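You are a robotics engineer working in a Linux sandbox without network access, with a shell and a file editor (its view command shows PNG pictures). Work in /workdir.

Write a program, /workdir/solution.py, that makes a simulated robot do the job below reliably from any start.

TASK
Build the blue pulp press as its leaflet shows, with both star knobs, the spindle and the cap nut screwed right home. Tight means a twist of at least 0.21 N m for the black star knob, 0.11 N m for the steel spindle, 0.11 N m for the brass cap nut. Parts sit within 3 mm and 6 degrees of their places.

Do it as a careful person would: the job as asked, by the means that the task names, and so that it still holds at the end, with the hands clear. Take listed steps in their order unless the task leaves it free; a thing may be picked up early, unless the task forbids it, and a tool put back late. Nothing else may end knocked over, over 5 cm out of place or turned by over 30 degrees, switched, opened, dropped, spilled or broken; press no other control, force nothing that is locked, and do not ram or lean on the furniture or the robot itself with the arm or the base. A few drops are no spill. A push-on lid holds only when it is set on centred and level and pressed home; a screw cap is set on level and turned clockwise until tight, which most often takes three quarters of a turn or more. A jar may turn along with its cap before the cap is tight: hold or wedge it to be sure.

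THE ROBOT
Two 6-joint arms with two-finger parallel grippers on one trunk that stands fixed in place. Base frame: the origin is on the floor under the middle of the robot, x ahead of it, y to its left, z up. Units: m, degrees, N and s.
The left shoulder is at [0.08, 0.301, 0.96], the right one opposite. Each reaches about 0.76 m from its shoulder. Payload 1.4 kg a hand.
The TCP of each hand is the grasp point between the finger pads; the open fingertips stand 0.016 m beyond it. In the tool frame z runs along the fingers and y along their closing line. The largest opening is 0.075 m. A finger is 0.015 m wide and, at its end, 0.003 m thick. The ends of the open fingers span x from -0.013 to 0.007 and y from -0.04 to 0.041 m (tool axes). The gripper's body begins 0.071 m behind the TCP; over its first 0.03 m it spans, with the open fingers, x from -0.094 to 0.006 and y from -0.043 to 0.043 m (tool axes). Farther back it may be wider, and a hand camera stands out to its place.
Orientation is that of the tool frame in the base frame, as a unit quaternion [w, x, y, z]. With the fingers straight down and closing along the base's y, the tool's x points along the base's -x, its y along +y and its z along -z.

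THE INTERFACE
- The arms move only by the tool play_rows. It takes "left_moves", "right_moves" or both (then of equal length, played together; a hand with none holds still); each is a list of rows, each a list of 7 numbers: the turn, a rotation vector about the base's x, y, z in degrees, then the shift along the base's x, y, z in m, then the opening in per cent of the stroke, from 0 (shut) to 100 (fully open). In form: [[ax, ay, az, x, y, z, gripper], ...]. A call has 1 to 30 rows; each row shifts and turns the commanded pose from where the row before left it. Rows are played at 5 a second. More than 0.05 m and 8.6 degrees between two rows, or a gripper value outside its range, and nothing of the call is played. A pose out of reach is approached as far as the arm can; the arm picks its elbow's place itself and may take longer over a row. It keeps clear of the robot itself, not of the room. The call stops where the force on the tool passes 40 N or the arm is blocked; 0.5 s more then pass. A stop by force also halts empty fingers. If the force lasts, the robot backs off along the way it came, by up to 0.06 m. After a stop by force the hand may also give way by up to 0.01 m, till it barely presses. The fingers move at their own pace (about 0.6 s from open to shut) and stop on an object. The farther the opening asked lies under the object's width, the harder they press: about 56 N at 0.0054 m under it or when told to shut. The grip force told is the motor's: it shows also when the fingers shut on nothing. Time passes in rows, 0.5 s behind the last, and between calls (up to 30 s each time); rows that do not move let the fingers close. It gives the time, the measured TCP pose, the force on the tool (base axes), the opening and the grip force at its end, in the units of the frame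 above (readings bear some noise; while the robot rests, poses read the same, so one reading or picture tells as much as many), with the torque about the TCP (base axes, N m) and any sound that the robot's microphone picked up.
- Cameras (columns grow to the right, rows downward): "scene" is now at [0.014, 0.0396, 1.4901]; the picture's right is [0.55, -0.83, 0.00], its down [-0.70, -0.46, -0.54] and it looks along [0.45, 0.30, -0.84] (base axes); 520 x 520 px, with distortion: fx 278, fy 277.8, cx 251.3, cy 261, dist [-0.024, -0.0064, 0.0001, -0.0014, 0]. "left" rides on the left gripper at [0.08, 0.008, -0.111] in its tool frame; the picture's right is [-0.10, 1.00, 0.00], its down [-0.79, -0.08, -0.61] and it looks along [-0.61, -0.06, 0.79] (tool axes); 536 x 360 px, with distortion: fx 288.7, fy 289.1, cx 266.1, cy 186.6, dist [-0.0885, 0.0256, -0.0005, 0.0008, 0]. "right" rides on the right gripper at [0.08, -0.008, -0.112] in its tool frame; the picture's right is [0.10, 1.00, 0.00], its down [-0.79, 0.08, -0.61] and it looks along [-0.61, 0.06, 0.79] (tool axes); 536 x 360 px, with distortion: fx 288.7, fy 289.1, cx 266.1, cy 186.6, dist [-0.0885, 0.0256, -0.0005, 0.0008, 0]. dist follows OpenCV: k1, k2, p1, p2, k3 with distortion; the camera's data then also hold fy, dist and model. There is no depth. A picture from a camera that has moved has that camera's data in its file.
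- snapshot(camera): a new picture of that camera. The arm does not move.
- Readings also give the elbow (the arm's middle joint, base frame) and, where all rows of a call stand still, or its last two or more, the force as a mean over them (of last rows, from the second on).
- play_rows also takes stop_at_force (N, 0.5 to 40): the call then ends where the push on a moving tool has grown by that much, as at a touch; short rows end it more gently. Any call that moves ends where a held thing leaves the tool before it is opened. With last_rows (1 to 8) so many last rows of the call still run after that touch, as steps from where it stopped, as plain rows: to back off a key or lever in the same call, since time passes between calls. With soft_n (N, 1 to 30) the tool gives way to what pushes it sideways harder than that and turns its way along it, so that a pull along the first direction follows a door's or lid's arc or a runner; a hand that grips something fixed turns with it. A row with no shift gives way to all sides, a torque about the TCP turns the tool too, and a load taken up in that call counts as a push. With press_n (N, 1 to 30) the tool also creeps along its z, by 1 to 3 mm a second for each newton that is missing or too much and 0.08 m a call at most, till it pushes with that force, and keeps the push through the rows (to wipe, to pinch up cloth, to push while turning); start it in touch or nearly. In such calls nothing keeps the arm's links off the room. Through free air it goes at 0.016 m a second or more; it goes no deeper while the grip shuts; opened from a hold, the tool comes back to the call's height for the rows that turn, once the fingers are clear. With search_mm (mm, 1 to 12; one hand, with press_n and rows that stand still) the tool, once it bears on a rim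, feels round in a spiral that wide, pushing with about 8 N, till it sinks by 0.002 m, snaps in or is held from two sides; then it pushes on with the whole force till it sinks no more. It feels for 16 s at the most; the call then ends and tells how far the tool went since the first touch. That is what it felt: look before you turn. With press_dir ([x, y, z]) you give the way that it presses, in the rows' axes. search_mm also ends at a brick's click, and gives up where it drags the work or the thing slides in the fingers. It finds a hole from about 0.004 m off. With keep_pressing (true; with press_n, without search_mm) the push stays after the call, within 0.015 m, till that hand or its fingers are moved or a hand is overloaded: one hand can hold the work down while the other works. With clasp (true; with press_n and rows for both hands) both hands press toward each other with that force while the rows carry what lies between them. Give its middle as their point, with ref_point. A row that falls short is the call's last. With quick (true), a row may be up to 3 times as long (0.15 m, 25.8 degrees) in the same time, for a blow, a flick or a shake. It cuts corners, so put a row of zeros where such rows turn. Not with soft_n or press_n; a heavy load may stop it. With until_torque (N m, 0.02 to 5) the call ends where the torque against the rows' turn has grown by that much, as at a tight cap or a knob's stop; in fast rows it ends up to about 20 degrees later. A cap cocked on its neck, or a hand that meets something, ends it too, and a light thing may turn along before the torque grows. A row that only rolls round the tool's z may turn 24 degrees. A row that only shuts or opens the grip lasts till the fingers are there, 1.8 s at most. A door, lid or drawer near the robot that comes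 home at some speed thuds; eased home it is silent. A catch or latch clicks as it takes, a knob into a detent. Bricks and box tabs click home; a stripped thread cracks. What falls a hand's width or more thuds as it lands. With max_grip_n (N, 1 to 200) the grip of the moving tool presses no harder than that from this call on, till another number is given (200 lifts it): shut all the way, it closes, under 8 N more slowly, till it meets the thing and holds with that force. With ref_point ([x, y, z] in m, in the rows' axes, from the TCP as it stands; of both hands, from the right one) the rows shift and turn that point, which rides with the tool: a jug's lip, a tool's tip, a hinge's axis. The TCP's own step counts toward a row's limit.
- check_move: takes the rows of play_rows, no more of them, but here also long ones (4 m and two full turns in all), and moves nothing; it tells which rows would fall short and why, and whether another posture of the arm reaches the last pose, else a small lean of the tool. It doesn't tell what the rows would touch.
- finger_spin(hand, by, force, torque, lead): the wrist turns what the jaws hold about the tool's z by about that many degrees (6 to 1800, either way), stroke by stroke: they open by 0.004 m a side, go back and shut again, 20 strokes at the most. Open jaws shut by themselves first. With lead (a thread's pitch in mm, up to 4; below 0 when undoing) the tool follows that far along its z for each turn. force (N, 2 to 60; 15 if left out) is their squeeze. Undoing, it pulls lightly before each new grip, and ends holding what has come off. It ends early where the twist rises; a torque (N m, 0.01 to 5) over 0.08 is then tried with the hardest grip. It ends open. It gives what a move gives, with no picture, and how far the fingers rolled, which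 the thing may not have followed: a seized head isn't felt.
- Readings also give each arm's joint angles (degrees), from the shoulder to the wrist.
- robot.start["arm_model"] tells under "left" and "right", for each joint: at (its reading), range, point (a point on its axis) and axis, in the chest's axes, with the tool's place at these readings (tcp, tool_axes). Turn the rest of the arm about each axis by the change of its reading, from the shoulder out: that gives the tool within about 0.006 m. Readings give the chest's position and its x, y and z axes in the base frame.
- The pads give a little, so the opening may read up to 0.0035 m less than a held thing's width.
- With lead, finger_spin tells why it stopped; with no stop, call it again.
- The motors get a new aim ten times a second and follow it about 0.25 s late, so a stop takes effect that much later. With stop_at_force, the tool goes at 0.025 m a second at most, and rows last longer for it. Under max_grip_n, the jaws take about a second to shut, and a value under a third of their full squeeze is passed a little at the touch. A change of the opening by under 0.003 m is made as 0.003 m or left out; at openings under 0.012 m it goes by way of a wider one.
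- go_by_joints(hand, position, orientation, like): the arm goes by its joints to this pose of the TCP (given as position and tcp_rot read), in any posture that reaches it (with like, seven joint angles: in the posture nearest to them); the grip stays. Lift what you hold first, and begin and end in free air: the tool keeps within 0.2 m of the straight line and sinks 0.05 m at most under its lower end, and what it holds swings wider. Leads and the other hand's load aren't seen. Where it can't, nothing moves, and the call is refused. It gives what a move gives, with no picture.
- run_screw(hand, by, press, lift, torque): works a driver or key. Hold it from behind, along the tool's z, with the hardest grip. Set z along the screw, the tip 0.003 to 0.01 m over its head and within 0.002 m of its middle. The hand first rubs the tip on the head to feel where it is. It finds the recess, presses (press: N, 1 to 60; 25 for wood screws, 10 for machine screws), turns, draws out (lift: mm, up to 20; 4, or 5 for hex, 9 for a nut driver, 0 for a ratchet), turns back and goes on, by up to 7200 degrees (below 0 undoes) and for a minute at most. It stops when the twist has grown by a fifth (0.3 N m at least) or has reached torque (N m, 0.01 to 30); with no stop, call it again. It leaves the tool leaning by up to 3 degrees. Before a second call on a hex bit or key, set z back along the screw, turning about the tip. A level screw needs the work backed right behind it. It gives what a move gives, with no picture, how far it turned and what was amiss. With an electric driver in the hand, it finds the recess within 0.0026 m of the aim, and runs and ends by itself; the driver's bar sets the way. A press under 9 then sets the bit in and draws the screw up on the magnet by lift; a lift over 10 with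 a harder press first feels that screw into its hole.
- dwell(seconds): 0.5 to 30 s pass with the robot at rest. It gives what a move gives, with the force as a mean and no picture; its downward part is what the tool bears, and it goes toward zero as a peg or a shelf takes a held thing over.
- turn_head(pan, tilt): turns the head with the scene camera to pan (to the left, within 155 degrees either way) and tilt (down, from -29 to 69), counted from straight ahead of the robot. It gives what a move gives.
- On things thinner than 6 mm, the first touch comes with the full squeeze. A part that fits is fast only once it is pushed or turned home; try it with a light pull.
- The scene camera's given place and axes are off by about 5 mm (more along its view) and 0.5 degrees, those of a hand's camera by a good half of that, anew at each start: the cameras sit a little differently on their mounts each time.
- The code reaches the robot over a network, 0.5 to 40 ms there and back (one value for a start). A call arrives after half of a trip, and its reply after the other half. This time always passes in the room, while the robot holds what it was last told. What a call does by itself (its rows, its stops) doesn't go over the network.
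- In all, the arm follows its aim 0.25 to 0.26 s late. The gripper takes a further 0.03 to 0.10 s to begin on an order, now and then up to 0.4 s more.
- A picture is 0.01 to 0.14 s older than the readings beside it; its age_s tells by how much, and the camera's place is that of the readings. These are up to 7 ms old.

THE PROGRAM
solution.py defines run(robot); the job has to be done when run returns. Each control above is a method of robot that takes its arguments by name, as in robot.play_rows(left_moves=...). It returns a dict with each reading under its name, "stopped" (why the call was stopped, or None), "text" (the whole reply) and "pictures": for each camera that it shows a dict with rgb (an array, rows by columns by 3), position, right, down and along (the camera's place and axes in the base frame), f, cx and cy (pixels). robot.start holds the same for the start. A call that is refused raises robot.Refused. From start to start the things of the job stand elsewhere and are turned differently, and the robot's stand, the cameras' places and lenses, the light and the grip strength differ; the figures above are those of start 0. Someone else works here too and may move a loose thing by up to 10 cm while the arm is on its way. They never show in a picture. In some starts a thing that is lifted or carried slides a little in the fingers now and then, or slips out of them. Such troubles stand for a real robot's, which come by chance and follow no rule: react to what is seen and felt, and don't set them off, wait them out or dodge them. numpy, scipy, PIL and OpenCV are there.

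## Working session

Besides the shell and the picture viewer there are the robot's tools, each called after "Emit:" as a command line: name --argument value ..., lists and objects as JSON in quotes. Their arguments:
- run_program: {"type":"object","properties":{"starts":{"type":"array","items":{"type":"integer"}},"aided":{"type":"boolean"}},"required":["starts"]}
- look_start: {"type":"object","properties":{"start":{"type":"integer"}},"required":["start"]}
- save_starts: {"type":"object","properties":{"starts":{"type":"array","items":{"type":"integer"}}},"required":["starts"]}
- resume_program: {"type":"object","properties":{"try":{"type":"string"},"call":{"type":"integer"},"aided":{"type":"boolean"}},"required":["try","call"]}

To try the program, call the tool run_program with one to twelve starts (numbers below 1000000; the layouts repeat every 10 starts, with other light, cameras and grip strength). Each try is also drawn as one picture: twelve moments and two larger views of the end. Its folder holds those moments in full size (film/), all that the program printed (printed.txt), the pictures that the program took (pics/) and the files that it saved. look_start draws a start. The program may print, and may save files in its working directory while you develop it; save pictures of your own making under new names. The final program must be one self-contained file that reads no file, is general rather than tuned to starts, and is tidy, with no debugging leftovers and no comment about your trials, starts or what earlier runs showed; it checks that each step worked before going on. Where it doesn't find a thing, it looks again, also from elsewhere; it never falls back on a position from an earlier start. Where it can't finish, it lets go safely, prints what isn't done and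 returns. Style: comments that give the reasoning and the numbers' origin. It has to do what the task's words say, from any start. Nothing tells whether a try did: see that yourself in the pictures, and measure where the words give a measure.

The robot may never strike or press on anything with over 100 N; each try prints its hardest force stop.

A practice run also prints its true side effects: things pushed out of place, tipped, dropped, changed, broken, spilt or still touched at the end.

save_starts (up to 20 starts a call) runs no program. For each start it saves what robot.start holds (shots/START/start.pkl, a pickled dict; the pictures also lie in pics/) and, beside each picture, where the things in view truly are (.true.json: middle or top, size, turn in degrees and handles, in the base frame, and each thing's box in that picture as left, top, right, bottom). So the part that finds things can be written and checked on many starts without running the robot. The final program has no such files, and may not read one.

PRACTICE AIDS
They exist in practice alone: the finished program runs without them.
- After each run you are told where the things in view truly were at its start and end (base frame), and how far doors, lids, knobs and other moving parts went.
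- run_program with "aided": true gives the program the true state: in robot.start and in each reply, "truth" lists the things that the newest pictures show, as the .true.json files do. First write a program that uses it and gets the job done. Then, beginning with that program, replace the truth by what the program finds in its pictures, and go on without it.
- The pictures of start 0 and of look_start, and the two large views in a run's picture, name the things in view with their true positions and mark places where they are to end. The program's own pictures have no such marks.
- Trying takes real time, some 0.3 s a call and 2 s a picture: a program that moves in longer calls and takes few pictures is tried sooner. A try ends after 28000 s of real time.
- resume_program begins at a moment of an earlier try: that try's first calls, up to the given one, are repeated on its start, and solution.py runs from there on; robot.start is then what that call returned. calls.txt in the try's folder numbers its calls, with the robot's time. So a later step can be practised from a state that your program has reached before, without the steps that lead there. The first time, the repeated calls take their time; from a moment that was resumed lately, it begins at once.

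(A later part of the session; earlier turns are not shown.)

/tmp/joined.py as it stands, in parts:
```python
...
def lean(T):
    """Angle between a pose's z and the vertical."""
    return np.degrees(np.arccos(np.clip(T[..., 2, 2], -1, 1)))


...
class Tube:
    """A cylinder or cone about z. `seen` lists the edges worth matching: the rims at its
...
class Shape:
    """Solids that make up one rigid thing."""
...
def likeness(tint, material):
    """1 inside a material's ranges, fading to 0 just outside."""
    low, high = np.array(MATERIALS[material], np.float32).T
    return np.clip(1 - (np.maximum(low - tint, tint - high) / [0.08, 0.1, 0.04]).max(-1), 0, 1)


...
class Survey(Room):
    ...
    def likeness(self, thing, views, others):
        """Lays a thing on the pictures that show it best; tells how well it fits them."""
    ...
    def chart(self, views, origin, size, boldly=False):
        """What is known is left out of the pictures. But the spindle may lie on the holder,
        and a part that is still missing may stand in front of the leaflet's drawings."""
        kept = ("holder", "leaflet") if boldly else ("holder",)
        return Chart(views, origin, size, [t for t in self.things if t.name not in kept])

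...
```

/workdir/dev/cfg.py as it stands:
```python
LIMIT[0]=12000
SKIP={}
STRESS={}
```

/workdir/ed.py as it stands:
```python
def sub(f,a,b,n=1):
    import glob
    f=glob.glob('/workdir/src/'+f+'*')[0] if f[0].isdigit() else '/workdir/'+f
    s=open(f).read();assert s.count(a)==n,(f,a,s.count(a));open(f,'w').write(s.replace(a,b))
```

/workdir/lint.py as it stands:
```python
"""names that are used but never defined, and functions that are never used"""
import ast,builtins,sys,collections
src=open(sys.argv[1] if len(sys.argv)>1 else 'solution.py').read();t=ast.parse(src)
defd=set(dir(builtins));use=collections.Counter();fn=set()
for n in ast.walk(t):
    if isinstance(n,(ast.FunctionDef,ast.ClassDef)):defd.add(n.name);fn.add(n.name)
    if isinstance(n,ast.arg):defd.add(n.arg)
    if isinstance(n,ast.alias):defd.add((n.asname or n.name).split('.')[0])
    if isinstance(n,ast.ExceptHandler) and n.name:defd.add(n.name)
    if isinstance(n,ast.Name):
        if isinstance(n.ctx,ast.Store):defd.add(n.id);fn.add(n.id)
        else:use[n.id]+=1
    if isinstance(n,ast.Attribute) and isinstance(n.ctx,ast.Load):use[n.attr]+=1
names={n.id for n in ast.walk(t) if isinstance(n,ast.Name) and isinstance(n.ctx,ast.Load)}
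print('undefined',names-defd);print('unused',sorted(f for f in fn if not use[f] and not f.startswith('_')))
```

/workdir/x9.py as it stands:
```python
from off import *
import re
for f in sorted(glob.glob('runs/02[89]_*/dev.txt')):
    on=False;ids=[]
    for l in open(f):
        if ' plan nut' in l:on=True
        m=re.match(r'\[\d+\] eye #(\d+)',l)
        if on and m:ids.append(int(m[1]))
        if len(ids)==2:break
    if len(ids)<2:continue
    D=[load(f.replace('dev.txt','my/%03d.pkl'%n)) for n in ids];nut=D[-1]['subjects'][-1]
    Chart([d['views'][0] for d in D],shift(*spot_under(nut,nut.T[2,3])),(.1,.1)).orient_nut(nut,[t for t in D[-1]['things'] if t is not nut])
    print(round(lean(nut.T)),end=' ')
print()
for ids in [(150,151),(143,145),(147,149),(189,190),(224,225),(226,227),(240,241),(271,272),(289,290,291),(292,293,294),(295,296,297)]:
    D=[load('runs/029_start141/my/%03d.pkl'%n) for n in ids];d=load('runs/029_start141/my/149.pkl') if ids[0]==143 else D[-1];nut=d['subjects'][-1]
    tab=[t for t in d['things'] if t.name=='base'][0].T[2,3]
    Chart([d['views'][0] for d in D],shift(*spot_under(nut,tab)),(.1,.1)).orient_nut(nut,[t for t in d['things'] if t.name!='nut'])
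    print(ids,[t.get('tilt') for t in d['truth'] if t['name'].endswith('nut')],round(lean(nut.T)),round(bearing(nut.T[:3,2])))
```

```bash
cd /workdir && python3 - <<'E'
from ed import sub
sub('20','''    "nut": Shape(Tube(0, 12, 12.5), Tube(12, 15.8, 11.1, top=9, seen="s"),
''','''    "nut": Shape(Tube(0, 12, 12.5, 3.1, seen="btus"), Tube(12, 15.8, 11.1, top=9, seen="s"),
''')
sub('70','''                merit = self.likeness(thing, chart.views, others) - 0.04 * (lean(thing.T) > 1)
''','''                # The nut's ribs spoil its outline, but there is no mistaking its colour.
                merit = self.likeness(thing, chart.views, others)
                merit += 0.06 if name == "nut" and tumbles else -0.04 * (lean(rest) > 0)
''')
E
python3 x9.py | head -1; V=1 python3 x8.py t | cut -c1-150;  python3 x8.py u; python3 x4.py nut | tail -2
```

```text
0 0 0 0 0 0 0 0 0 0 0 0 0 0 0 0 0 0 0 
     nut [(131, 0.79), (131, 0.79), (131, 0.79), (131, 0.79), (131, 0.8), (131, 0.8), (131, 0.79), (131, 0.69), (131, 0.79), (131, 0.78), (131, 0.78),
(143, 145) [130] (131, 89, array([0.66, 3.4 , 0.  ])) 3.8
     nut [(131, 0.87), (131, 0.84), (131, 0.85), (131, 0.85), (131, 0.84), (131, 0.86), (131, 0.86), (131, 0.84), (131, 0.86), (131, 0.85), (131, 0.86
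(145, 147, 149) [130] (131, 90, array([0.24, 3.34, 0.  ])) 3.9
     nut []
(224, 225) [131] None 3.2
     nut []
(225,) [131] None 1.8
     nut [(90, 0.57), (90, 0.6), (90, 0.59), (90, 0.6), (90, 0.57), (90, 0.6), (131, 0.45)]
(289, 290) [90] (90, -84, array([-1.89,  0.28,  0.  ])) 2.4
     nut [(90, 0.71), (0, 0.49), (90, 0.71), (90, 0.72), (90, 0.45), (90, 0.72), (0, 0.48), (90, 0.46), (90, 0.72), (90, 0.72), (90, 0.72), (90, 0.47)
(292, 293) [90] (90, -100, array([0.02, 0.16, 0.  ])) 3.1
     nut [(90, 0.69), (90, 0.64), (90, 0.77), (90, 0.66), (90, 0.65), (90, 0.64), (90, 0.76), (90, 0.64), (90, 0.69), (90, 0.66), (90, 0.76), (90, 0.6
(295, 296) [90] (90, -82, array([ 1.09, -3.02,  0.  ])) 3.3
     nut [(180, 0.53), (180, 0.48), (0, 0.54), (0, 0.59), (180, 0.48), (180, 0.48), (180, 0.49), (0, 0.53), (180, 0.47), (0, 0.53), (180, 0.48), (180,
(240, 241) [180] (0, 0, array([13.29, -0.4 ,  0.  ])) 3.2
     nut [(180, 0.42), (180, 0.42), (0, 0.64), (180, 0.43), (180, 0.41), (180, 0.42)]
(271, 272) [180] (0, 0, array([-0.93,  0.07,  0.  ])) 2.8
     nut [(131, 0.61), (131, 0.62), (131, 0.6), (131, 0.63), (131, 0.61), (90, 0.48), (131, 0.62), (131, 0.66), (131, 0.61), (131, 0.68), (131, 0.63),
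(189, 190) [131] (131, 17, array([-4.39, -2.47,  0.  ])) 2.9
runs/029_start140/log.pkl [(90, [0.41, 0.47]), (0, [0.47, 0.49]), (0, [0.41, 0.47, 0.49, 0.5])]
runs/029_start141/log.pkl [(0, [0.4, 0.41]), (0, [0.41, 0.42]), (0, [0.4, 0.41, 0.42, 0.64])]
runs/029_start142/log.pkl [(0, [0.4, 0.51]), (0, [0.51, 0.52]), (0, [0.4, 0.51, 0.52, 0.57])]
runs/029_start143/log.pkl [(90, [0.44, 0.59]), (0, [0.59, 0.63]), (131, [0.44, 0.59, 0.63, 0.69])]
runs/029_start144/log.pkl [(0, [0.43, 0.58]), (131, [0.58, 0.66]), (0, [0.43, 0.58, 0.66, 0.68])]
runs/029_start145/log.pkl [(0, [0.43, 0.54]), (131, [0.54, 0.66]), (0, [0.43, 0.54, 0.66, 0.73])]
runs/029_start146/log.pkl [(0, [0.43, 0.48]), (0, [0.48, 0.48]), (0, [0.43, 0.48, 0.48, 0.49])]
runs/029_start147/log.pkl [(0, [0.36, 0.41]), (0, [0.41, 0.41]), (0, [0.36, 0.41, 0.41, 0.42])]
runs/029_start148/log.pkl [(0, [0.4, 0.47]), (0, [0.47, 0.56]), (0, [0.4, 0.47, 0.56, 0.69])]
runs/029_start149/log.pkl [(0, [0.41, 0.41]), (0, [0.41, 0.42]), (0, [0.41, 0.41, 0.42, 0.42])]Traceback (most recent call last):
  File "/workdir/x4.py", line 49, in <module>
    sh=J.sight_press(arms,th,F,0)
  File "/tmp/joined.py", line 2439, in sight_press
    watcher.relax()     # it may have crept on, unread, while the other arm worked
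    ^^^^^^^^^^^^^
AttributeError: 'A' object has no attribute 'relax'
```

```bash
cd /workdir && python3 lint.py; ls; wc -l src/*; awk 'length>100{print FILENAME": "FNR}' src/*
```

```text
undefined set()
unused ['persistent_id', 'persistent_load', 'reducer_override', 'restore', 'sh', 'true_pose']
F.pkl
G.pkl
a1.py
a2.py
a3.py
a4.py
a5.py
a6.py
a7.py
a8.py
a9.py
b1.py
b2.py
b3.py
b4.py
b5.py
build.py
c1.py
c2.py
c3.py
c4.py
c5.py
c6.py
cams.pkl
cams2.pkl
cl.py
d1.py
d2.py
d3.py
d4.py
d5.py
d6.py
d7.py
d8.py
d9.py
dev
ds
dsu.py
e.py
e1.py
e2.py
e3.py
e4.py
e5.py
e6.py
e7.py
e8.py
e9.py
ed.py
exp
fs1.py
h1.py
hm.py
k1.py
k2.py
k3.py
kin.py
lay.py
lay2.py
lay3.py
lays.pkl
lint.py
m1.py
m2.py
m3.py
m4.py
m5.py
m6.py
m7.py
m8.py
m9.py
mk_lay.py
mock.py
off.py
old
p1.py
p2.py
p3.py
pics
plot.py
q1.py
q2.py
q3.py
q4.py
q5.py
q6.py
q7.py
q8.py
q9.py
r1.py
resume.txt
rk.py
rk10.py
rk11.py
rk2.py
rk3.py
rk4.py
rk5.py
rk6.py
rk7.py
rk8.py
rk9.py
runs
s1.py
s2.py
s3.py
s4.py
s5.py
s6.py
s7.py
s8.py
sh.py
sh2.py
sheet.py
shots
sl.py
solution.py
sp.pkl
sp2.pkl
sp9.py
spd.py
src
start0
tab.py
tab2.py
tb1.py
tb2.py
tb3.py
tb4.py
u1.py
u2.py
u3.py
u4.py
util.py
v.py
v2.py
v3.py
v4.py
v5.py
w1.py
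w2.py
x1.py
x2.py
x3.py
x4.py
x5.py
x6.py
x7.py
x8.py
x9.py
   345 src/10_shapes.py
    89 src/20_parts.py
   149 src/30_kinematics.py
   175 src/40_vision.py
   268 src/45_search.py
   240 src/50_arm.py
   190 src/60_room.py
   430 src/70_survey.py
   324 src/75_planning.py
   399 src/80_handling.py
    88 src/85_screwing.py
   180 src/90_run.py
  2877 total
src/75_planning.py: 167
src/75_planning.py: 275
src/80_handling.py: 72
src/80_handling.py: 360
```

```bash
cd /workdir && cat mock.py | head -150; cat build.py
```

```text
"""mock.py layout...: runs the job on a kinematic stand-in (no pictures, no contacts)"""
from off import *
import solution as S, traceback
LAY=pickle.load(open('/workdir/lays.pkl','rb'))
class Stop(Exception):pass
class Mock:
    class Refused(Exception):pass
    def __init__(s,n):
        s.start=pickle.load(open(f'/workdir/shots/{n}/start.pkl','rb'));s.r=dict(s.start,stopped=None);s.t=0;s.calls=0;s.pics=0
        s.cmd={};s.q={};s.width=0
        for k,side in SIDES.items():
            w,x,y,z=s.start[k+'_tcp_rot'];s.cmd[k]=pose(Rotation.from_quat([x,y,z,w]).as_matrix(),s.start[k+'_position']);s.q[k]=joints_for(side,s.cmd[k])
    def snapshot(s,camera): s.pics+=1;return s.start
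    def go_by_joints(s,hand,position,orientation,like=None):
        w,x,y,z=orientation;s.cmd[hand]=pose(Rotation.from_quat([x,y,z,w]).as_matrix(),position);s.calls+=1;return dict(s.r)
    def play_rows(s,**k):
        s.calls+=1;s.r=dict(s.r,stopped=None)
        for nm,side in SIDES.items():
            rows=k.get(nm+'_moves') or []
            assert len(rows)<=30
            for row in rows:
                row=np.array(row);assert norm(row[:3])<=8.6 and norm(row[3:6])<=.05 and 0<=row[6]<=100
                s.cmd[nm]=nudged(s.cmd[nm],row[:6]);a=joints_for(side,s.cmd[nm])
                f=np.array([.45,.3+2.4*norm((s.cmd[nm][:3,3]-shoulder(side))[:2]),1,.8,.85,.8]);s.q[nm]=np.clip(s.q[nm],a-f,a+f);s.t+=.2
            if rows:
                s.t+=.5;T=tool_pose(side,s.q[nm]);x,y,z,w=Rotation.from_matrix(T[:3,:3]).as_quat()
                s.r[nm+'_tcp_rot']=[w,x,y,z];s.r[nm+'_position']=T[:3,3];s.r[nm+'_grip_width']=max(row[6]*.00075,s.width)if row[6]==0 else row[6]*.00075
                s.r[nm+'_moment']=[0,0,.7 if len(rows)==3 and row[6]==0 else 0]
        return s.r
def fake_fit(views,subjects,things,freedom,*a): return {t:1 for t in subjects},{t:100 for t in subjects},{}
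S.fit=fake_fit;S.hunt=lambda *a:None;S.slopes=lambda r:None
S.Survey.match_spindle=lambda s,*a:(9,s.named('spindle')[0]);S.Survey.find_again=lambda s,t:(s.missing.discard(t),print('AGAIN',t.name,end=' | '))
S.print=lambda *a:None
class J(Job):
    def note(s,kind,*a):
        if kind in os.environ.get('K','plan,staging,strokes,mishap').split(','): print(kind[:3],*[round(x,2) if isinstance(x,float) else x for x in a if not isinstance(x,(View,Thing))],end=' | ')
    def recover(s,thing,seat):
        if s.setbacks>1:raise Mishap('x') if s.setbacks<0 else Stop()
        Job.recover(s,thing,seat)
    def surround(s,arm,thing,grasp,*a): s.robot.width=grasp.width-.001;return Job.surround(s,arm,thing,grasp,*a)
    def advance(s,thing,seat):
        if thing.name in os.environ.get('N',thing.name).split(','):
            try:return Job.advance(s,thing,seat)
            except (Mishap,Stop) as e:
                print('FAIL',thing.name,e)
                for a in s.arms:a.held=None
        thing.attach(s.base);thing.T=seat.T;return True
    def rake(s,thing,p): print('RAKE',thing.name,bool(p.hoe),(p.start[:3,3]*1e3).round(),((p.end-p.start)[:3,3]*1e3).round(),end=' | ');Job.rake(s,thing,p)
def job(n):
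    R=Mock(n);s=J(R);s.base=Thing('base',SHAPES['base'],LAY[n]['base']);s.things=[s.base]+[Thing(a,SHAPES[a],T) for a,T in LAY[n]['things']];s.table=s.base.T[2,3]
    for a in s.arms:
        T=shift(*shoulder(a.side));a.stand=a.usual_stand=nudged(T,np.array([0,-1.1,0,0,0,0]))@inverse(T);a.renew();s.park(a)
    s.stake_out();return s
if __name__=='__main__':
  for n in map(int,sys.argv[1:]):
    s=job(n);t0=time.time();print('layout',n)
    try:s.build();s.finish()
    except Exception:traceback.print_exc()
    print('  t',round(s.robot.t),'calls',s.robot.calls,'pics',s.robot.pics,'cpu',round(time.time()-t0))
"""build.py [dev file ...]: joins src/ (and dev files) into solution.py"""
import glob,sys,os
def source(): return ''.join(open(f).read() for f in sorted(glob.glob('/workdir/src/*.py')))
def clean():
    s=source().replace("    def note(self, *what):\n        pass\n\n","")
    return ''.join(l for l in s.splitlines(True) if not l.lstrip().startswith('self.note(') and not l.rstrip().endswith('# dev'))
if __name__=='__main__':
    s=(source() if sys.argv[1:] else clean())+''.join('\n\n'+open(f).read() for f in sys.argv[1:])
    compile(s,'solution.py','exec');open('/workdir/solution.py','w').write(s);print(len(s.split('\n')),'lines')
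    os.makedirs('/tmp/chk',exist_ok=True);os.system('cd /tmp/chk && python3 -c "import runpy;runpy.run_path(\'/workdir/solution.py\');print(\'imports\')"')
```

```bash
cd /workdir && python3 build.py dev/log.py dev/t_go.py dev/cfg.py && (N=nut K=mishap,staging,plan,strokes timeout 500 python3 mock.py 0 3 2>&1 | tail -20); cat src/90_run.py
```

```text
imports
3041 lines
layout 0
pla nut 0.87 0 35 45.0 60.0 True | str nut 0.62 0 35 127.5 135.0 |   t 271 calls 118 pics 19 cpu 6
layout 3
pla nut 0.88 1 30 7.5 120.0 True | str nut 0.61 1 60 180.0 127.5 |   t 287 calls 122 pics 19 cpu 4


# ------------------------------------------------------------------------------- the job

class Job(Screwing):

    def __init__(self, robot):
        super().__init__(robot)
        self.placed, self.started = [], set()

    def order(self):
        """The parts and their seats, in the order of the leaflet."""
        hosts = {"base": self.base}
        for name, part in PARTS.items():
            if self.lacking(name):
                raise Mishap(f"a {name} is nowhere to be seen")
            # Of two like parts, each goes to the rod on its own side.
            alike = sorted(self.named(name), key=lambda t: t.T[:3, 3] @ self.base.T[:3, 0])
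            for thing, place in zip(alike, part.seats):
                yield thing, Frame(place, hosts[part.host])
                hosts[name] = thing

    def hemmed_in(self, steps):
        """The parts that no hand will get at with ease, once the press has grown to their turn."""
        places, found = {thing: thing.local for thing, _ in steps}, []
        for thing, seat in steps:
            found += [thing] * int(self.holds(thing, thing.T).max() < 0.12)
            thing.local = seat.T
        for thing, place in places.items():
            thing.local = place
        return found

    def build(self):
        steps = list(self.order())
        awkward = self.hemmed_in(steps)
        for thing, seat in steps:
            if thing in awkward:
                self.persevere(
                    lambda: thing not in self.hemmed_in(steps) or self.fetch(thing, seat),
                    thing, seat, 9)
        for thing, seat in steps:
            if not self.persevere(lambda: self.advance(thing, seat), thing, seat, 12):
                raise Mishap(f"the {thing.name} could not be fitted")
            self.placed.append(thing.name)

    def persevere(self, step, thing, seat, tries):
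        """Repeats a step till it reports success, starting afresh after each mishap."""
        trouble, self.setbacks = None, 0
        for _ in range(tries):
            try:
                if trouble:
                    self.recover(thing, seat)
                    trouble = None
                if step():
                    return True
            except Mishap as mishap:
                trouble, self.setbacks = mishap, self.setbacks + 1
                print(f"{mishap}; trying again".capitalize())
                self.note("mishap", mishap)
                if isinstance(mishap, Lost):
                    self.missing.add(mishap.thing)
        if trouble:
            self.recover(thing, seat)
        return False

    def fetch(self, thing, seat):
        """Moves a part to a handier place before its turn. Tells whether that is all that
        can be done for it now."""
        place, host = seat.local, PARTS[thing.name].host
        while host != "base":       # its hosts are not in their places yet
            place, host = PARTS[host].seats[0] @ place, PARTS[host].host
        carry = self.plan(thing, Frame(place, self.base), early=True)
        if carry:
            self.take(carry)
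            self.set_down(carry)
            return True
        pull = self.plan_rake(thing)
        if pull:
            self.rake(thing, pull)
        return not pull

    def advance(self, thing, seat):
        """One carry, and the screwing if it was the last. Tells whether the part is home."""
        if thing not in self.started:
            carry = self.plan(thing, seat)
            if carry is None:
                pull = not thing.parent and self.plan_rake(thing)
                if not pull:
                    raise Lost(thing, f"no hand gets at the {thing.name}")
                self.rake(thing, pull)
                return False
            self.take(carry)
            if carry.stop is not None:
                self.set_down(carry)
                return False
            self.insert(carry, seat)
            self.started.add(thing)
        if PARTS[thing.name].thread:
            self.screw(thing, seat)
        return True

    def free_hand(self, arm, seat):
        """Gets a hand out of a tight spot, and notices if it has lost its part."""
        thing, rise = arm.held, 0.04
        if thing:
            arm.play([], 4)     # fingers that have lost their part take a moment to shut
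        if thing and arm.opening < arm.gripped / 2:
            thing.attach(None)
            arm.held = None
            self.missing.add(thing)
        elif thing and near_seat(thing, seat):
            rise = max(PARTS[thing.name].entry * MM + 0.02 - height(thing, seat), 0.01)
        if not arm.held and arm.asked == 0:
            arm.grip(arm.opening + 0.012)
        if self.clearance(arm, arm.q[None], arm.riders())[0] < ROOMY - MM:
            arm.rise(rise)

    def recover(self, part, seat):
        """Empties the hands, and looks for whatever is not where it was thought to be."""
        for arm in self.arms:
            self.free_hand(arm, seat)
        for arm in self.arms:
            if arm.held:
                self.park(self.other(arm))
                try:
                    self.check_hold(arm)
                except Mishap:
                    self.missing.add(arm.held)
                if arm.held.name in TUMBLES:
                    self.missing.add(arm.held)      # it may have been taken the wrong way up
                aside = self.plan(arm.held, seat, self.carry)
                if aside is None:
                    raise Mishap(f"there is no room to put the {arm.held.name} down")
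                self.set_down(aside)
        while self.missing:
            thing = min(self.missing, key=self.things.index)
            self.started.discard(thing)
            if not (thing is part and near_seat(thing, seat) and self.find_at_seat(thing, seat)):
                self.find_again(thing)
            elif self.sits(thing, seat, PARTS[thing.name].thread * MM):
                self.settle(thing, seat, PARTS[thing.name].thread * MM)
                self.started.add(thing)
            self.missing.discard(thing)

    def finish(self):
        """Leaves the hands empty and clear, and says what isn't done."""
        for arm in self.arms:
            for _ in range(3):
                try:
                    self.let_go(arm)
                    self.draw_back()
                    self.park(arm)
                    break
                except Mishap as mishap:
                    print(f"While clearing away: {mishap}")
        wanted = collections.Counter({name: len(part.seats) for name, part in PARTS.items()})
        undone = list((wanted - collections.Counter(self.placed)).elements())
        print("Not done: " + ", ".join(undone) if undone else "The press is built.")

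    def let_go(self, arm):
        """Lowers what a hand still holds till something bears it, and opens the fingers."""
        while arm.held:
            before = arm.hand.T[2, 3]
            with contextlib.suppress(Halted):
                arm.move(arm.line(shift(z=-0.015) @ arm.hand.T), 0.2, free=False)
            if before - arm.hand.T[2, 3] < 0.008:
                self.release(arm, None, 0.05)
        if arm.asked == 0:
            arm.grip(arm.opening + 0.012)


def run(robot):
    job = Job(robot)
    try:
        job.survey()
        job.build()
    except Mishap as mishap:
        print(f"Gave up: {mishap}")
    finally:
        job.finish()
```

```bash
cd /workdir && cat src/80_handling.py src/85_screwing.py
```

```text
# ------------------------------------------------------------------- taking and setting down

FAIR = np.array([2.5, 2.5, 3, 1.2 * MM, 1.2 * MM, 3 * MM])      # near enough for open fingers
CAUGHT = 0.014      # friction leaves a hand 10 mm off at worst; with more, it leans on something
WOBBLE = spread((1.5, 1.5, 3), (1.5, 1.5, 2))   # of a part that has been let go on the press
SPUN = dict(knob=10, dish=3, yoke=1)    # degrees by which a part's turn may be misjudged


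def height(thing, seat):
    return carried(inverse(seat.T), thing.T[:3, 3])[2]


def near_seat(thing, seat):
    return norm(gap(thing.T, seat.T)[3:5]) < 0.02


def spin_of(thing, T):
    """Degrees by which a thing is turned about its axis from the pose T."""
    return bearing((inverse(T) @ thing.T)[:3, 0])


def upright(thing, seat, rise):
    """The pose so high over a seat in which a part is turned as it is now."""
    return seat.T @ shift(z=rise) @ turn("z", spin_of(thing, seat.T))


def slack(part):
    """How well a part is lined up before it goes in. The yoke's eyes are 75 mm from its
    middle, so that 0.4 degrees of turn use up half of their play."""
    twist = {0: 8, 1: 2, 2: 0.4}[part.turns]
    return np.array([2, 2, twist, 0.45 * part.play * MM, 0.45 * part.play * MM, 2.5 * MM])


class Handling(Planner):

    carry = None        # the one that was begun last

    def press(self):
        return [t for t in self.things if self.base in t.chain()]

    def find_spin(self, views, thing):
        if thing.name in SPUN:
            hunt(views, [thing], self.things, thing,
                 twist_grid((turning(thing.T[:3, 2], SPUN[thing.name] / 2), 7)))

    def eye_on(self, arm, thing, reach):
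        """Finds, in a new picture, where a thing and its neighbours are from the hand."""
        view, lying = self.look(arm), thing.name == "spindle" and not thing.parent
        near = [t for t in self.things if norm(t.T[:3, 3] - thing.T[:3, 3]) < 0.2 + t.shape.radius
                and t is not arm.held and (t.parent or t.name not in ("leaflet", "spindle"))]
        hunt([view], near if lying else self.press() if thing.parent else [thing],
             self.things, arm.hand,
             twist_grid(*[(sliding(axis, 1.5), reach) for axis in view.camera.T[:3, :2].T]))
        freedom = {t: spread((0, 0, 1), (2, 2, 0)) for t in near if t not in self.press()}
        freedom[arm.hand] = spread(0.4, 3)
        freedom[thing] = spread((0, 0, 5), (0.15, 0.15, 2) if thing.parent else (3, 3, 0))
        self.find_spin([view], thing)
        found = fit([view], near, self.things, freedom, (6, 6, 4, 4, 3, 2, 2))[0]
        arm.believe()
        others = [t for t in self.things if t is not thing]
        shown = view.shows(carried(thing.T, thing.shape.skin), others).mean()
        if lying:
            merit, seen = self.match_spindle([view], spot_under(thing, self.table),
                                             4 + 2 * reach, thing.T[:3, 2])
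            self.note("lying", view, [seen], merit, shown, gap(thing.T, seen.T))
            there = merit > 4 and seen.T[:3, 2] @ thing.T[:3, 2] > 0.9
            if there and shown > 0.4:
                thing.T = seen.T @ turn("z", spin_of(thing, seen.T))    # its roll doesn't show
        else:
            self.note("eye", view, [t for t in near if t is not thing] + [thing], found[thing], shown)
            there = found[thing] > (0.25 if thing.parent else 0.3)
        # Of a part that is largely hidden, one picture proves nothing.
        if not there and shown > (0.7 if lying else 0.3):
            raise Lost(thing, f"the {thing.name} is not where it was")

    def surround(self, arm, thing, grasp, spin, spare):
        """Brings the open fingers down round a thing, along the plane of their pads."""
        planned = thing.T

        def tool(rise):
            # A round part is taken from the planned side, however the pictures find it turned.
            turned = 0 if PARTS[thing.name].turns else spin_of(thing, planned)
            return raised(thing.T @ grasp.tool(spin - turned), rise)

        def column(rises):
            Q = arm.joints(np.array([tool(rise) for rise in rises]))
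            return Q, self.clearance(arm, Q, finger_balls(arm.asked), [thing]) / MM

        clear = max(top(thing) - carried(tool(0), PINCH)[2] + 0.018, 0.02)   # tips over its top
        self.park(self.other(arm))
        arm.asked = grasp.gape(spare)
        rises = np.arange(clear + 0.03, 0.019, -0.01)
        hovers, room = column(rises)
        margin = np.minimum(np.minimum(arm.leeway(hovers), room / 2), 3)
        highest = np.minimum.accumulate(margin[::-1])[::-1].round().argmax()
        clear = min(clear, rises[highest])
        enough = min(column(np.linspace(0, clear, 6))[1].min(), 8) - 3.5
        self.travel(arm, hovers[highest])
        self.eye_on(arm, thing, 6)
        if column(np.linspace(0, clear, 6))[1].min() < enough:
            raise Mishap(f"there is less room round the {thing.name} than it seemed")
        arm.move(arm.line(tool(clear)), 0.5)
        self.eye_on(arm, thing, 2)
        arm.trim(tool(clear), FAIR * [1, 1, 1, 1.5, 1.5, 2], PINCH, 5)
        arm.move(arm.line(tool(2 * MM)), 0.25)
        blocked = norm(gap(arm.hand.T, tool(2 * MM))[3:]) > CAUGHT
        if blocked or arm.trim(tool(0.5 * MM), np.r_[FAIR[:5], 1.2 * MM], PINCH, 6) > 4:
            raise Mishap(f"the fingers don't get round the {thing.name}")

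    def rake(self, thing, pull):
        """Draws a part nearer. The hook may be aimed up to 6 mm under the table, so as to
        slide on it for sure; at full stretch the soft arm makes 1 N of that."""
        arm, hoe, start, end = pull
        self.park(self.other(arm))
        self.draw_back()
        if hoe:
            self.take(hoe)
        else:
            arm.grip(0)
            arm.play([], 3)
        tip = carried(hoe.thing.local, FOOT) if hoe else TIP[:3, 3]
        clear = top(thing) - self.table + 0.016
        tool = lambda hook, rise=0: shift(*thing.T[:3, 3] + rise * UP) @ hook @ shift(*-tip)
        self.travel(arm, arm.joints(tool(start, clear)))
        for reach in (6, 2):
            self.eye_on(arm, thing, reach)
            if arm.leeway(arm.joints(np.array([tool(start), tool(start, clear)]))).min() < 0:
                raise Mishap(f"the {thing.name} lies farther off than it seemed")
            arm.trim(tool(start, clear), FAIR, tip, 5)
        arm.move(arm.line(tool(start, 0.014)), 0.2)
        arm.trim(tool(start, 0.014), FAIR, tip, 4)
        arm.sink(carried(arm.hand.T, tip)[2] - carried(tool(start), tip)[2], tip)
        self.note("hooked", gap(arm.hand.T @ shift(*tip), tool(start) @ shift(*tip)))
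        twist = gap(start, end)
        stroke = nudged(start, np.outer(np.linspace(0.1, 1, 10), twist))
        arm.move(arm.joints(tool(stroke)), 0.2, free=False)
        self.note("raked", gap(arm.hand.T @ shift(*tip), tool(end) @ shift(*tip)))
        drawn = twist[3:] * [1, 1, 0]
        thing.T = shift(*drawn) @ thing.T
        self.missing.add(thing)
        arm.move(arm.line(shift(*-4 * MM * unit(drawn)) @ arm.hand.T), 0.2, free=False)
        arm.rise(clear + 0.02)
        if hoe:
            self.check_hold(arm)
            self.set_down(hoe)
        self.find_again(thing)
        self.missing.discard(thing)

    def take(self, carry):
        self.carry = carry
        thing, arm, grasp = carry[:3]
        rise, spare = headroom(thing, thing.parent)
        self.surround(arm, thing, grasp, carry.spin, spare)
        arm.grip(0, PARTS[thing.name].squeeze)
        self.note("grip", gap(thing.T @ grasp.tool(carry.spin), arm.hand.T), arm.opening)
        if abs(arm.opening - (grasp.width - MM)) > 4 * MM:
            raise Lost(thing, f"the fingers missed the {thing.name}")
        thing.attach(arm.hand)
        arm.held, arm.gripped = thing, arm.opening
        # The pads have centred it and set it square to themselves.
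        planned, y = inverse(grasp.tool(carry.spin)), np.array([0, 1, 0])
        pivot = shift(*carried(inverse(planned), PINCH))
        off, axis = gap(planned @ pivot, thing.local @ pivot), planned[:3, 2] * (1 - y)
        off = np.r_[off[:3] * y + (off[:3] @ axis) * axis, off[3:] * (1 - y)]
        thing.local = nudged(planned @ pivot, off) @ inverse(pivot)
        arm.rise(rise, 0.4)
        self.check_hold(arm)

    def slip(self, arm, mm, degrees):
        """The freedom of a part between the pads: it may slide along them and swing about
        the closing line. But a stubby part hardly swings, and pictures misjudge its lean."""
        thing, (x, y, z) = arm.held, arm.hand.T[:3, :3].T
        degrees *= thing.shape.radius > 0.022
        pinch = carried(arm.hand.T, PINCH) - thing.T[:3, 3]
        return np.array([sliding(x, mm), sliding(z, mm), turning(y, degrees, pinch),
                         sliding(y, 1 if thing.name == "knob" else 0.4), turning(x, 0.3, pinch),
                         turning(z, 0.3, pinch),
                         turning(thing.T[:3, 2], SPUN.get(thing.name, 0))]).T

    def check_hold(self, arm):
        """Measures how the part lies in the fingers; it may have slid or turned there. The
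        farther a fit strays from what was known, the more edges it has to gain."""
        thing, view = arm.held, self.look(arm)
        if arm.opening < arm.gripped / 2:
            raise Mishap(f"the {thing.name} has slipped out")
        A, known, fits = self.slip(arm, 1, 1.5).T, thing.local, []
        for reach, handicap in ((0, 0), (3, 0.03), (9, 0.12)):
            thing.local = known
            if reach and thing.name in SPUN:
                hunt([view], [thing], [thing], thing, twist_grid(
                    (A[6] / 2, {"yoke": 30}.get(thing.name, 7)), (2 * A[0], 2)))
            if reach:
                hunt([view], [thing], [thing], thing, twist_grid(*[(a, reach) for a in A[:3]]))
            found = fit([view], [thing], [thing], {thing: self.slip(arm, 1.5, 2)},
                        (6, 4, 4, 3, 2, 2))[0]
            fits.append((found[thing] - handicap, thing.local))
        found, thing.local = max(fits, key=lambda option: option[0])
        self.note("hold", view, thing, [f for f, _ in fits], gap(known, thing.local))
        if found < 0.23:
            raise Mishap(f"the {thing.name} is not seen in the hand")

    def post_watcher(self, arm, point):
        """A hand's camera looks along its fingers and can't tell depth; so the other hand
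        watches from the side, and from a new place each time. Returns the arms with a view."""
        watcher, thing = self.other(arm), arm.held
        watcher.asked = WIDEST
        Q, cameras = self.vantages(watcher, point, 0.15, 0.36, 30000)
        eyes, own = cameras[:, :3, 3], carried(arm.hand.T, arm.mount[:3, 3]) - point
        skin = carried(thing.T, thing.shape.skin)
        P = np.r_[skin[::1 + len(skin) // 20], point + Tube.ring(0.02, 0)[0][::6]]
        hands, balls = self.in_the_way(watcher)
        known = [t for t in self.things if t is not thing] + [hands[1 + self.arms.index(arm)]]
        merit = self.share_in_view(watcher, cameras, P) ** 2 / norm(eyes - point)
        merit *= 0.1 + np.abs(np.sin(np.radians(bearing(eyes - point) - bearing(own))))
        merit *= np.minimum(norm(eyes - carried(watcher.hand.T, watcher.mount[:3, 3])), 0.12)
        best = np.argsort(-merit)[:60]
        merit = [merit[k] * in_sight(P, eyes[k], known, balls).mean() ** 2 for k in best]
        for k in best[np.argsort(merit)[::-1][:3]]:
            if self.travel(watcher, Q[k], insist=False):
                return [arm, watcher]
        return [arm]

    def sight_press(self, arms, thing, freedom, reach):
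        """Fits the hands and one part against the press, in new pictures. Returns the shares
        of the edges found of the press and of that part."""
        for watcher in arms[1:]:
            watcher.relax()     # it may have crept on, unread, while the other arm worked
        views = [self.look(arm) for arm in arms]
        press = [t for t in self.press() if t is not thing]
        for view in views if reach else ():
            hunt([view], press, self.things, view.camera.parent, twist_grid(
                *[(sliding(axis, 1.2), reach) for axis in view.camera.T[:3, :2].T]))
        free = {arm.hand: spread(0.4, 3) if reach else spread(0.2, 1.5) for arm in arms}
        free.update({t: spread((0, 0, 0.3), (0.3, 0.3, 0.3)) for t in press if t is not self.base})
        free[thing] = freedom
        found, in_view, _ = fit(views, press + [thing], self.things, free, (6, 6, 4, 4, 3, 3, 2, 2))
        if thing is arms[0].held and len(arms) > 1:
            # Along the holder's line of sight the fit may have caught on the wrong edges.
            first, hand = {frame: frame.local for frame in free}, arms[0].hand
            depth = unit((thing.T[:3, 3] - views[0].eye) * [1, 1, 0])
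            hunt(views[1:], [thing], self.things, hand, twist_grid(
                (sliding(depth, 0.6), 12), (sliding(UP, 0.8), 4), (turning(hand.T[:3, 1], 1), 3)))
            second = fit(views, press + [thing], self.things, free, (4, 4, 3, 3, 2, 2))
            if second[0][thing] > found[thing]:
                found, in_view, _ = second
            else:
                for frame, local in first.items():
                    frame.local = local
        for arm in arms:
            arm.believe()
        of_press = np.average([found[t] for t in press], weights=[in_view[t] for t in press])
        self.note("sight", views, press + [thing], (of_press, found[thing]))
        return of_press, found[thing]

    def sight_hold(self, arms, reach=0):
        thing = arms[0].held
        of_press, of_part = self.sight_press(arms, thing, self.slip(arms[0], 1.5, 2), reach)
        if of_press < 0.35:
            raise Lost(self.base, "the press is not where it was")
        if of_part < 0.35:
            self.check_hold(arms[0])

    def placing(self, carry, place):
        """The tool's pose that has the held part so high over a place, as it now lies in the
        fingers."""
        thing, turns = carry.arm.held, PARTS[carry.arm.held.name].turns
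        turned = bearing((carry.grasp.tool(carry.spin_there) @ thing.local)[:3, 0])
        turned -= wrapped(turned, 360 / turns) if turns else 0
        return lambda rise: shift(z=rise) @ place.T @ turn("z", turned) @ inverse(thing.local)

    def set_down(self, carry):
        """Puts the held part on the table, aiming 5 mm under it to be sure of the touch."""
        arm, tool = carry.arm, self.placing(carry, Frame(carry.stop))
        self.travel(arm, arm.joints(tool(0.04)))
        arm.move(arm.line(tool(0.008)), 0.3)
        arm.trim(tool(0.008), FAIR * [1, 1, 3, 3, 3, 1], PINCH, 4)
        arm.sink(0.013, PINCH)
        thing = self.release(arm, None, 0.04)
        thing.T = carry.stop @ turn("z", spin_of(thing, carry.stop))

    def enter(self, arm, tool, seat):
        """Lines the held part up over its place and lowers it till its host guides it.
        Returns the arms that have a view of it."""
        thing = arm.held
        part, hover = PARTS[thing.name], 4 * MM
        entry, free = part.entry * MM, (part.entry - part.thread) * MM
        plunge, enough = min(free + MM, 7 * MM), min(free - 2.1 * MM, 3.5 * MM)

        def poised():
            q = arm.joints(shift(*aside) @ tool(entry))
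            if arm.leeway(q) < 0:
                raise Mishap(f"the {thing.name} has slid too far in the fingers")
            return arm.pose(arm.sunk(q, -hover, thing.local[:3, 3]))

        # Should the pictures mislead, later tries are made farther, nearer and to the sides.
        offsets = [(0, 0), (0, 0), (1, 0), (0, 0), (-1, 0), (0, 1), (0, -1)]
        for tried, (far, left) in enumerate(offsets):
            if tried % 2 == 0:
                self.check_hold(arm)
            if tried in (0, 3):
                arms = self.post_watcher(arm, carried(seat.T, [0, 0, entry]))
                self.sight_hold(arms, 6)
            heading = turn("z", bearing(arm.hand.T[:3, 2]))
            aside = carried(heading, [far, left, 0]) * part.play * MM
            for _ in range(3):
                if norm(gap(arm.hand.T, poised())[3:]) > 4 * MM:
                    arm.move([arm.joints(poised())], 0.15)
                arm.trim(poised(), slack(part), thing.local[:3, 3])
                self.sight_hold(arms)
                miss = gap(thing.T, poised() @ thing.local)
                self.note("miss", miss)
                if np.abs(miss / slack(part)).max() < 1.4:
                    break
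            over = height(thing, seat) - entry
            arm.sink(over + plunge, thing.local[:3, 3])
            self.note("depth", entry - height(thing, seat), gap(thing.T, seat.T))
            if MM < entry - height(thing, seat) < enough:
                # It is past the rim, but the shoulder's arc has it rubbing on one side.
                arm.move(arm.line(shift(*aside) @ tool(entry - plunge - MM)), 0.1, free=False)
                self.note("depth", entry - height(thing, seat), gap(thing.T, seat.T))
            depth = entry - height(thing, seat)
            if depth > enough and norm(gap(thing.T, seat.T)[3:5]) < 8 * MM:
                return arms
            arm.move([arm.sunk(arm.q, -hover - depth - 2 * MM, thing.local[:3, 3])],
                     0.15, free=False)
        raise Mishap(f"the {thing.name} won't go in")

    def insert(self, carry, seat):
        arm, thing = carry.arm, carry.arm.held
        part, tool = PARTS[thing.name], self.placing(carry, seat)
        entry, rest = part.entry * MM, part.thread * MM
        self.travel(arm, arm.joints(tool(entry + 0.03)))
        arm.move(arm.line(tool(entry + 0.014)), 0.3)
        arms = self.enter(arm, tool, seat)
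        if height(thing, seat) > rest + 4 * MM:
            arm.move(arm.line(tool(rest + 2 * MM)), 0.2, free=False)
        # Its guide leaves it some play, and the plays of a stack add up: so centre it.
        centred = tool(height(thing, seat))
        arm.trim(centred, FAIR * [1, 1, 1, 0.7, 0.7, 1], thing.local[:3, 3], 4)
        arm.sink(max(height(thing, seat) - rest, 0) + 2 * MM, thing.local[:3, 3])
        self.note("seat", gap(thing.T, seat.T))
        self.release(arm, self.base, np.clip(entry + 0.03, 0.04, 0.07))
        self.check_seat(arms, thing, seat, rest)

    def sits(self, thing, seat, rise):
        """Whether a part is in its seat, or as much over it as its thread may hold it up. At
        first only three quarters of the task's 3 mm and 6 degrees will do."""
        off, turns = gap(seat.T, thing.T)[3:] / MM, PARTS[thing.name].turns
        twist = wrapped(spin_of(thing, seat.T), 360 / turns) if turns else 0
        aloft = off[2] - np.clip(off[2], 0, (rise / MM + 3) * (rise > 0))
        worst = max(norm(off[:2]) / 3, abs(aloft) / 2.7, lean(thing.T) / 5.4, abs(twist) / 6)
        return worst < min(0.75 + 0.1 * self.setbacks, 1)

    def check_seat(self, arms, thing, seat, rise):
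        """Makes sure that a part is where it was put, `rise` over its seat."""
        thing.T = upright(thing, seat, rise)
        found = self.sight_press(arms, thing, WOBBLE, 2)[1]
        self.note("set", thing.name, gap(seat.T @ shift(z=rise), thing.T)[3:] * 1e3, lean(thing.T), spin_of(thing, seat.T), found)
        if found < 0.36:
            raise Lost(thing, f"the {thing.name} is not seen in its place")
        if not self.sits(thing, seat, rise):
            raise Mishap(f"the {thing.name} sits askew")
        self.settle(thing, seat, rise)

    def settle(self, thing, seat, rise):
        """A part that rests in its seat is level; the pictures only place it within its play."""
        aside = gap(seat.T, thing.T)[3:5]
        thing.T = shift(*aside) @ upright(thing, seat, height(thing, seat) if rise else 0)

    def find_at_seat(self, thing, seat):
        """A part that was lost over its seat may well have slid down its guide. If so, about
        half of its edges or more show there; if not, a third at the most."""
        part, point, fits = PARTS[thing.name], seat.T[:3, 3], []
        rises = [*np.arange(part.thread, -1, -2.5) * MM,
                 np.clip(height(thing, seat), 0, part.entry * MM)]
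        poses = [upright(thing, seat, rise) for rise in rises]
        thing.attach(self.base)
        thing.T = poses[0]
        with self.wary_of(thing):
            views = [self.glance(point, 0.07)]
            views.append(self.glance(point, 0.07, views))
        for T in poses:
            thing.T = T
            self.find_spin(views, thing)
            found, in_view, _ = fit(views, [thing], self.things, {thing: WOBBLE}, (4, 3, 2, 2))
            fits.append((found[thing] * (in_view[thing] > 15), thing.T))
        found, thing.T = max(fits, key=lambda option: option[0])
        self.note("at seat", views, [thing], [f for f, _ in fits], gap(seat.T, thing.T))
        return found > 0.42

    def release(self, arm, parent, rise):
        arm.relax()
        thing, arm.held = arm.held, None
        thing.attach(parent)
        arm.grip(arm.opening + 0.01)
        arm.rise(rise)
        return thing


# ------------------------------------------------------------------------------ screwing
# The tilted hand swings round the part's axis, lets go, swings back and grips again.

LIGHT_GRIP, FIRM_GRIP = 15, 45      # N; the first slips at about 0.2 N m, and so strips no thread
DOWNWARD = np.array([0, 0, 0, 0, 0, -2.0])      # N, to let a thread catch
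WRIST_FRICTION = 0.2    # N m: the most that the twist reads while a part turns freely
WIND_UP = 0.045         # N m for each degree that the aim runs ahead of a part that is stuck


class Screwing(Handling):

    def screw(self, thing, seat):
        """Runs a part down in quick, light strokes. Within the pictures' error of its seat,
        or where it stops sinking, it is turned step by step with a firm grip till it's tight."""
        part = PARTS[thing.name]
        pitch, limit = part.pitch * MM, WRIST_FRICTION + 2 * part.tight
        arm, grasp, spins = self.plan_strokes(thing, seat)
        self.surround(arm, thing, grasp, spins[0] - spin_of(thing, seat.T), 0.014)

        def path(spins, pitch=0):
            axis = pose(seat.T[:3, :3], thing.T[:3, 3])
            return arm.joints(axis @ shift(z=pitch * (spins - spins[0]) / 360) @ grasp.tool(spins))

        def spin():
            middle = spins.mean()
            off = inverse(seat.T) @ arm.hand.T @ inverse(grasp.tool(middle))
            return middle + bearing(off[:3, 0])

        bias, turned, unseen, seen = np.zeros(6), 0, 0, height(thing, seat)
        stalled = resisted = False
        while True:
            if turned > 360 * (part.thread / part.pitch + 4):
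                raise Mishap(f"the {thing.name} turns and turns")
            to_go = 360 * (height(thing, seat) - 0.4 * MM) / pitch
            firm = stalled or to_go < 30
            arm.grip(0, FIRM_GRIP if firm else LIGHT_GRIP)
            if abs(arm.opening - part.width * MM) > 5 * MM:
                raise Mishap(f"the fingers missed the {thing.name}")
            start = aim = spin()
            try:
                if not firm:
                    end = max(spins[-1], start - to_go)
                    arm.move(path(np.linspace(start, end, len(spins)), pitch),
                             1.2, False, 2, DOWNWARD)
                while firm and aim > spins[-1] and (arm.twist < limit or aim == start):
                    aim -= np.clip((limit + 0.05 - max(arm.twist, 0)) / WIND_UP,
                                   2, 4 if resisted else 8)
                    arm.play(arm.aims_along(path(np.array([start, aim]), pitch)[1:], DOWNWARD), 2)
                    self.note("step", start - aim, start - spin(), arm.twist)
                # Tight is what a fresh grip turns no farther than the pads give, or ride
                # over one of the nut's ten ribs.
                resisted = arm.twist > (limit if firm else WRIST_FRICTION)
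                tight = firm and resisted and start - spin() < 32
            except Halted:
                resisted, tight = True, False       # the part has forced the fingers off it
            angle = start - spin()
            self.note("stroke", firm, resisted, angle, arm.twist, arm.opening, height(thing, seat))
            drop = min(pitch * angle / 360, max(height(thing, seat), 0))
            thing.T = thing.T @ shift(z=-drop) @ turn("z", -angle)
            turned, unseen = turned + max(angle, 30), unseen + max(angle, 30)
            if firm or resisted:
                arm.relax()
            arm.grip(grasp.gape(0.014))
            if not tight:
                Q = path(np.linspace(spin(), spins[0], len(spins)))
                arm.move(Q + np.outer(np.linspace(0, 1, len(Q)), bias), 1.2, False, 1)
                bias += 0.5 * (Q[-1] - arm.q).clip(-1, 1)
            stalled = firm or resisted
            if resisted or unseen > 300:
                arm.play([], 2)
                thing.T = upright(thing, seat, height(thing, seat))
                self.eye_on(arm, thing, 1)
                self.note("high", gap(seat.T, thing.T))
                sunk, seen = seen - height(thing, seat), height(thing, seat)
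                stalled = resisted or (seen < 2 * MM and sunk < 0.4 * pitch * unseen / 360)
                unseen = 0
            if tight:
                break
            ready = arm.pose(path(spins[:1])[0])
            if norm(gap(arm.hand.T, ready)[3:]) > CAUGHT:
                raise Mishap("the fingers have caught on the press")
            if np.abs(gap(arm.hand.T, ready) / FAIR).max() > 2.2:
                arm.rebase()
                arm.trim(ready, FAIR * [1, 1, 2, 1.6, 1.6, 0.6], PINCH, 4)
        arm.rise(top(thing) - carried(arm.hand.T, PINCH)[2] + 0.035)
        self.check_seat([arm], thing, seat, 0)
```

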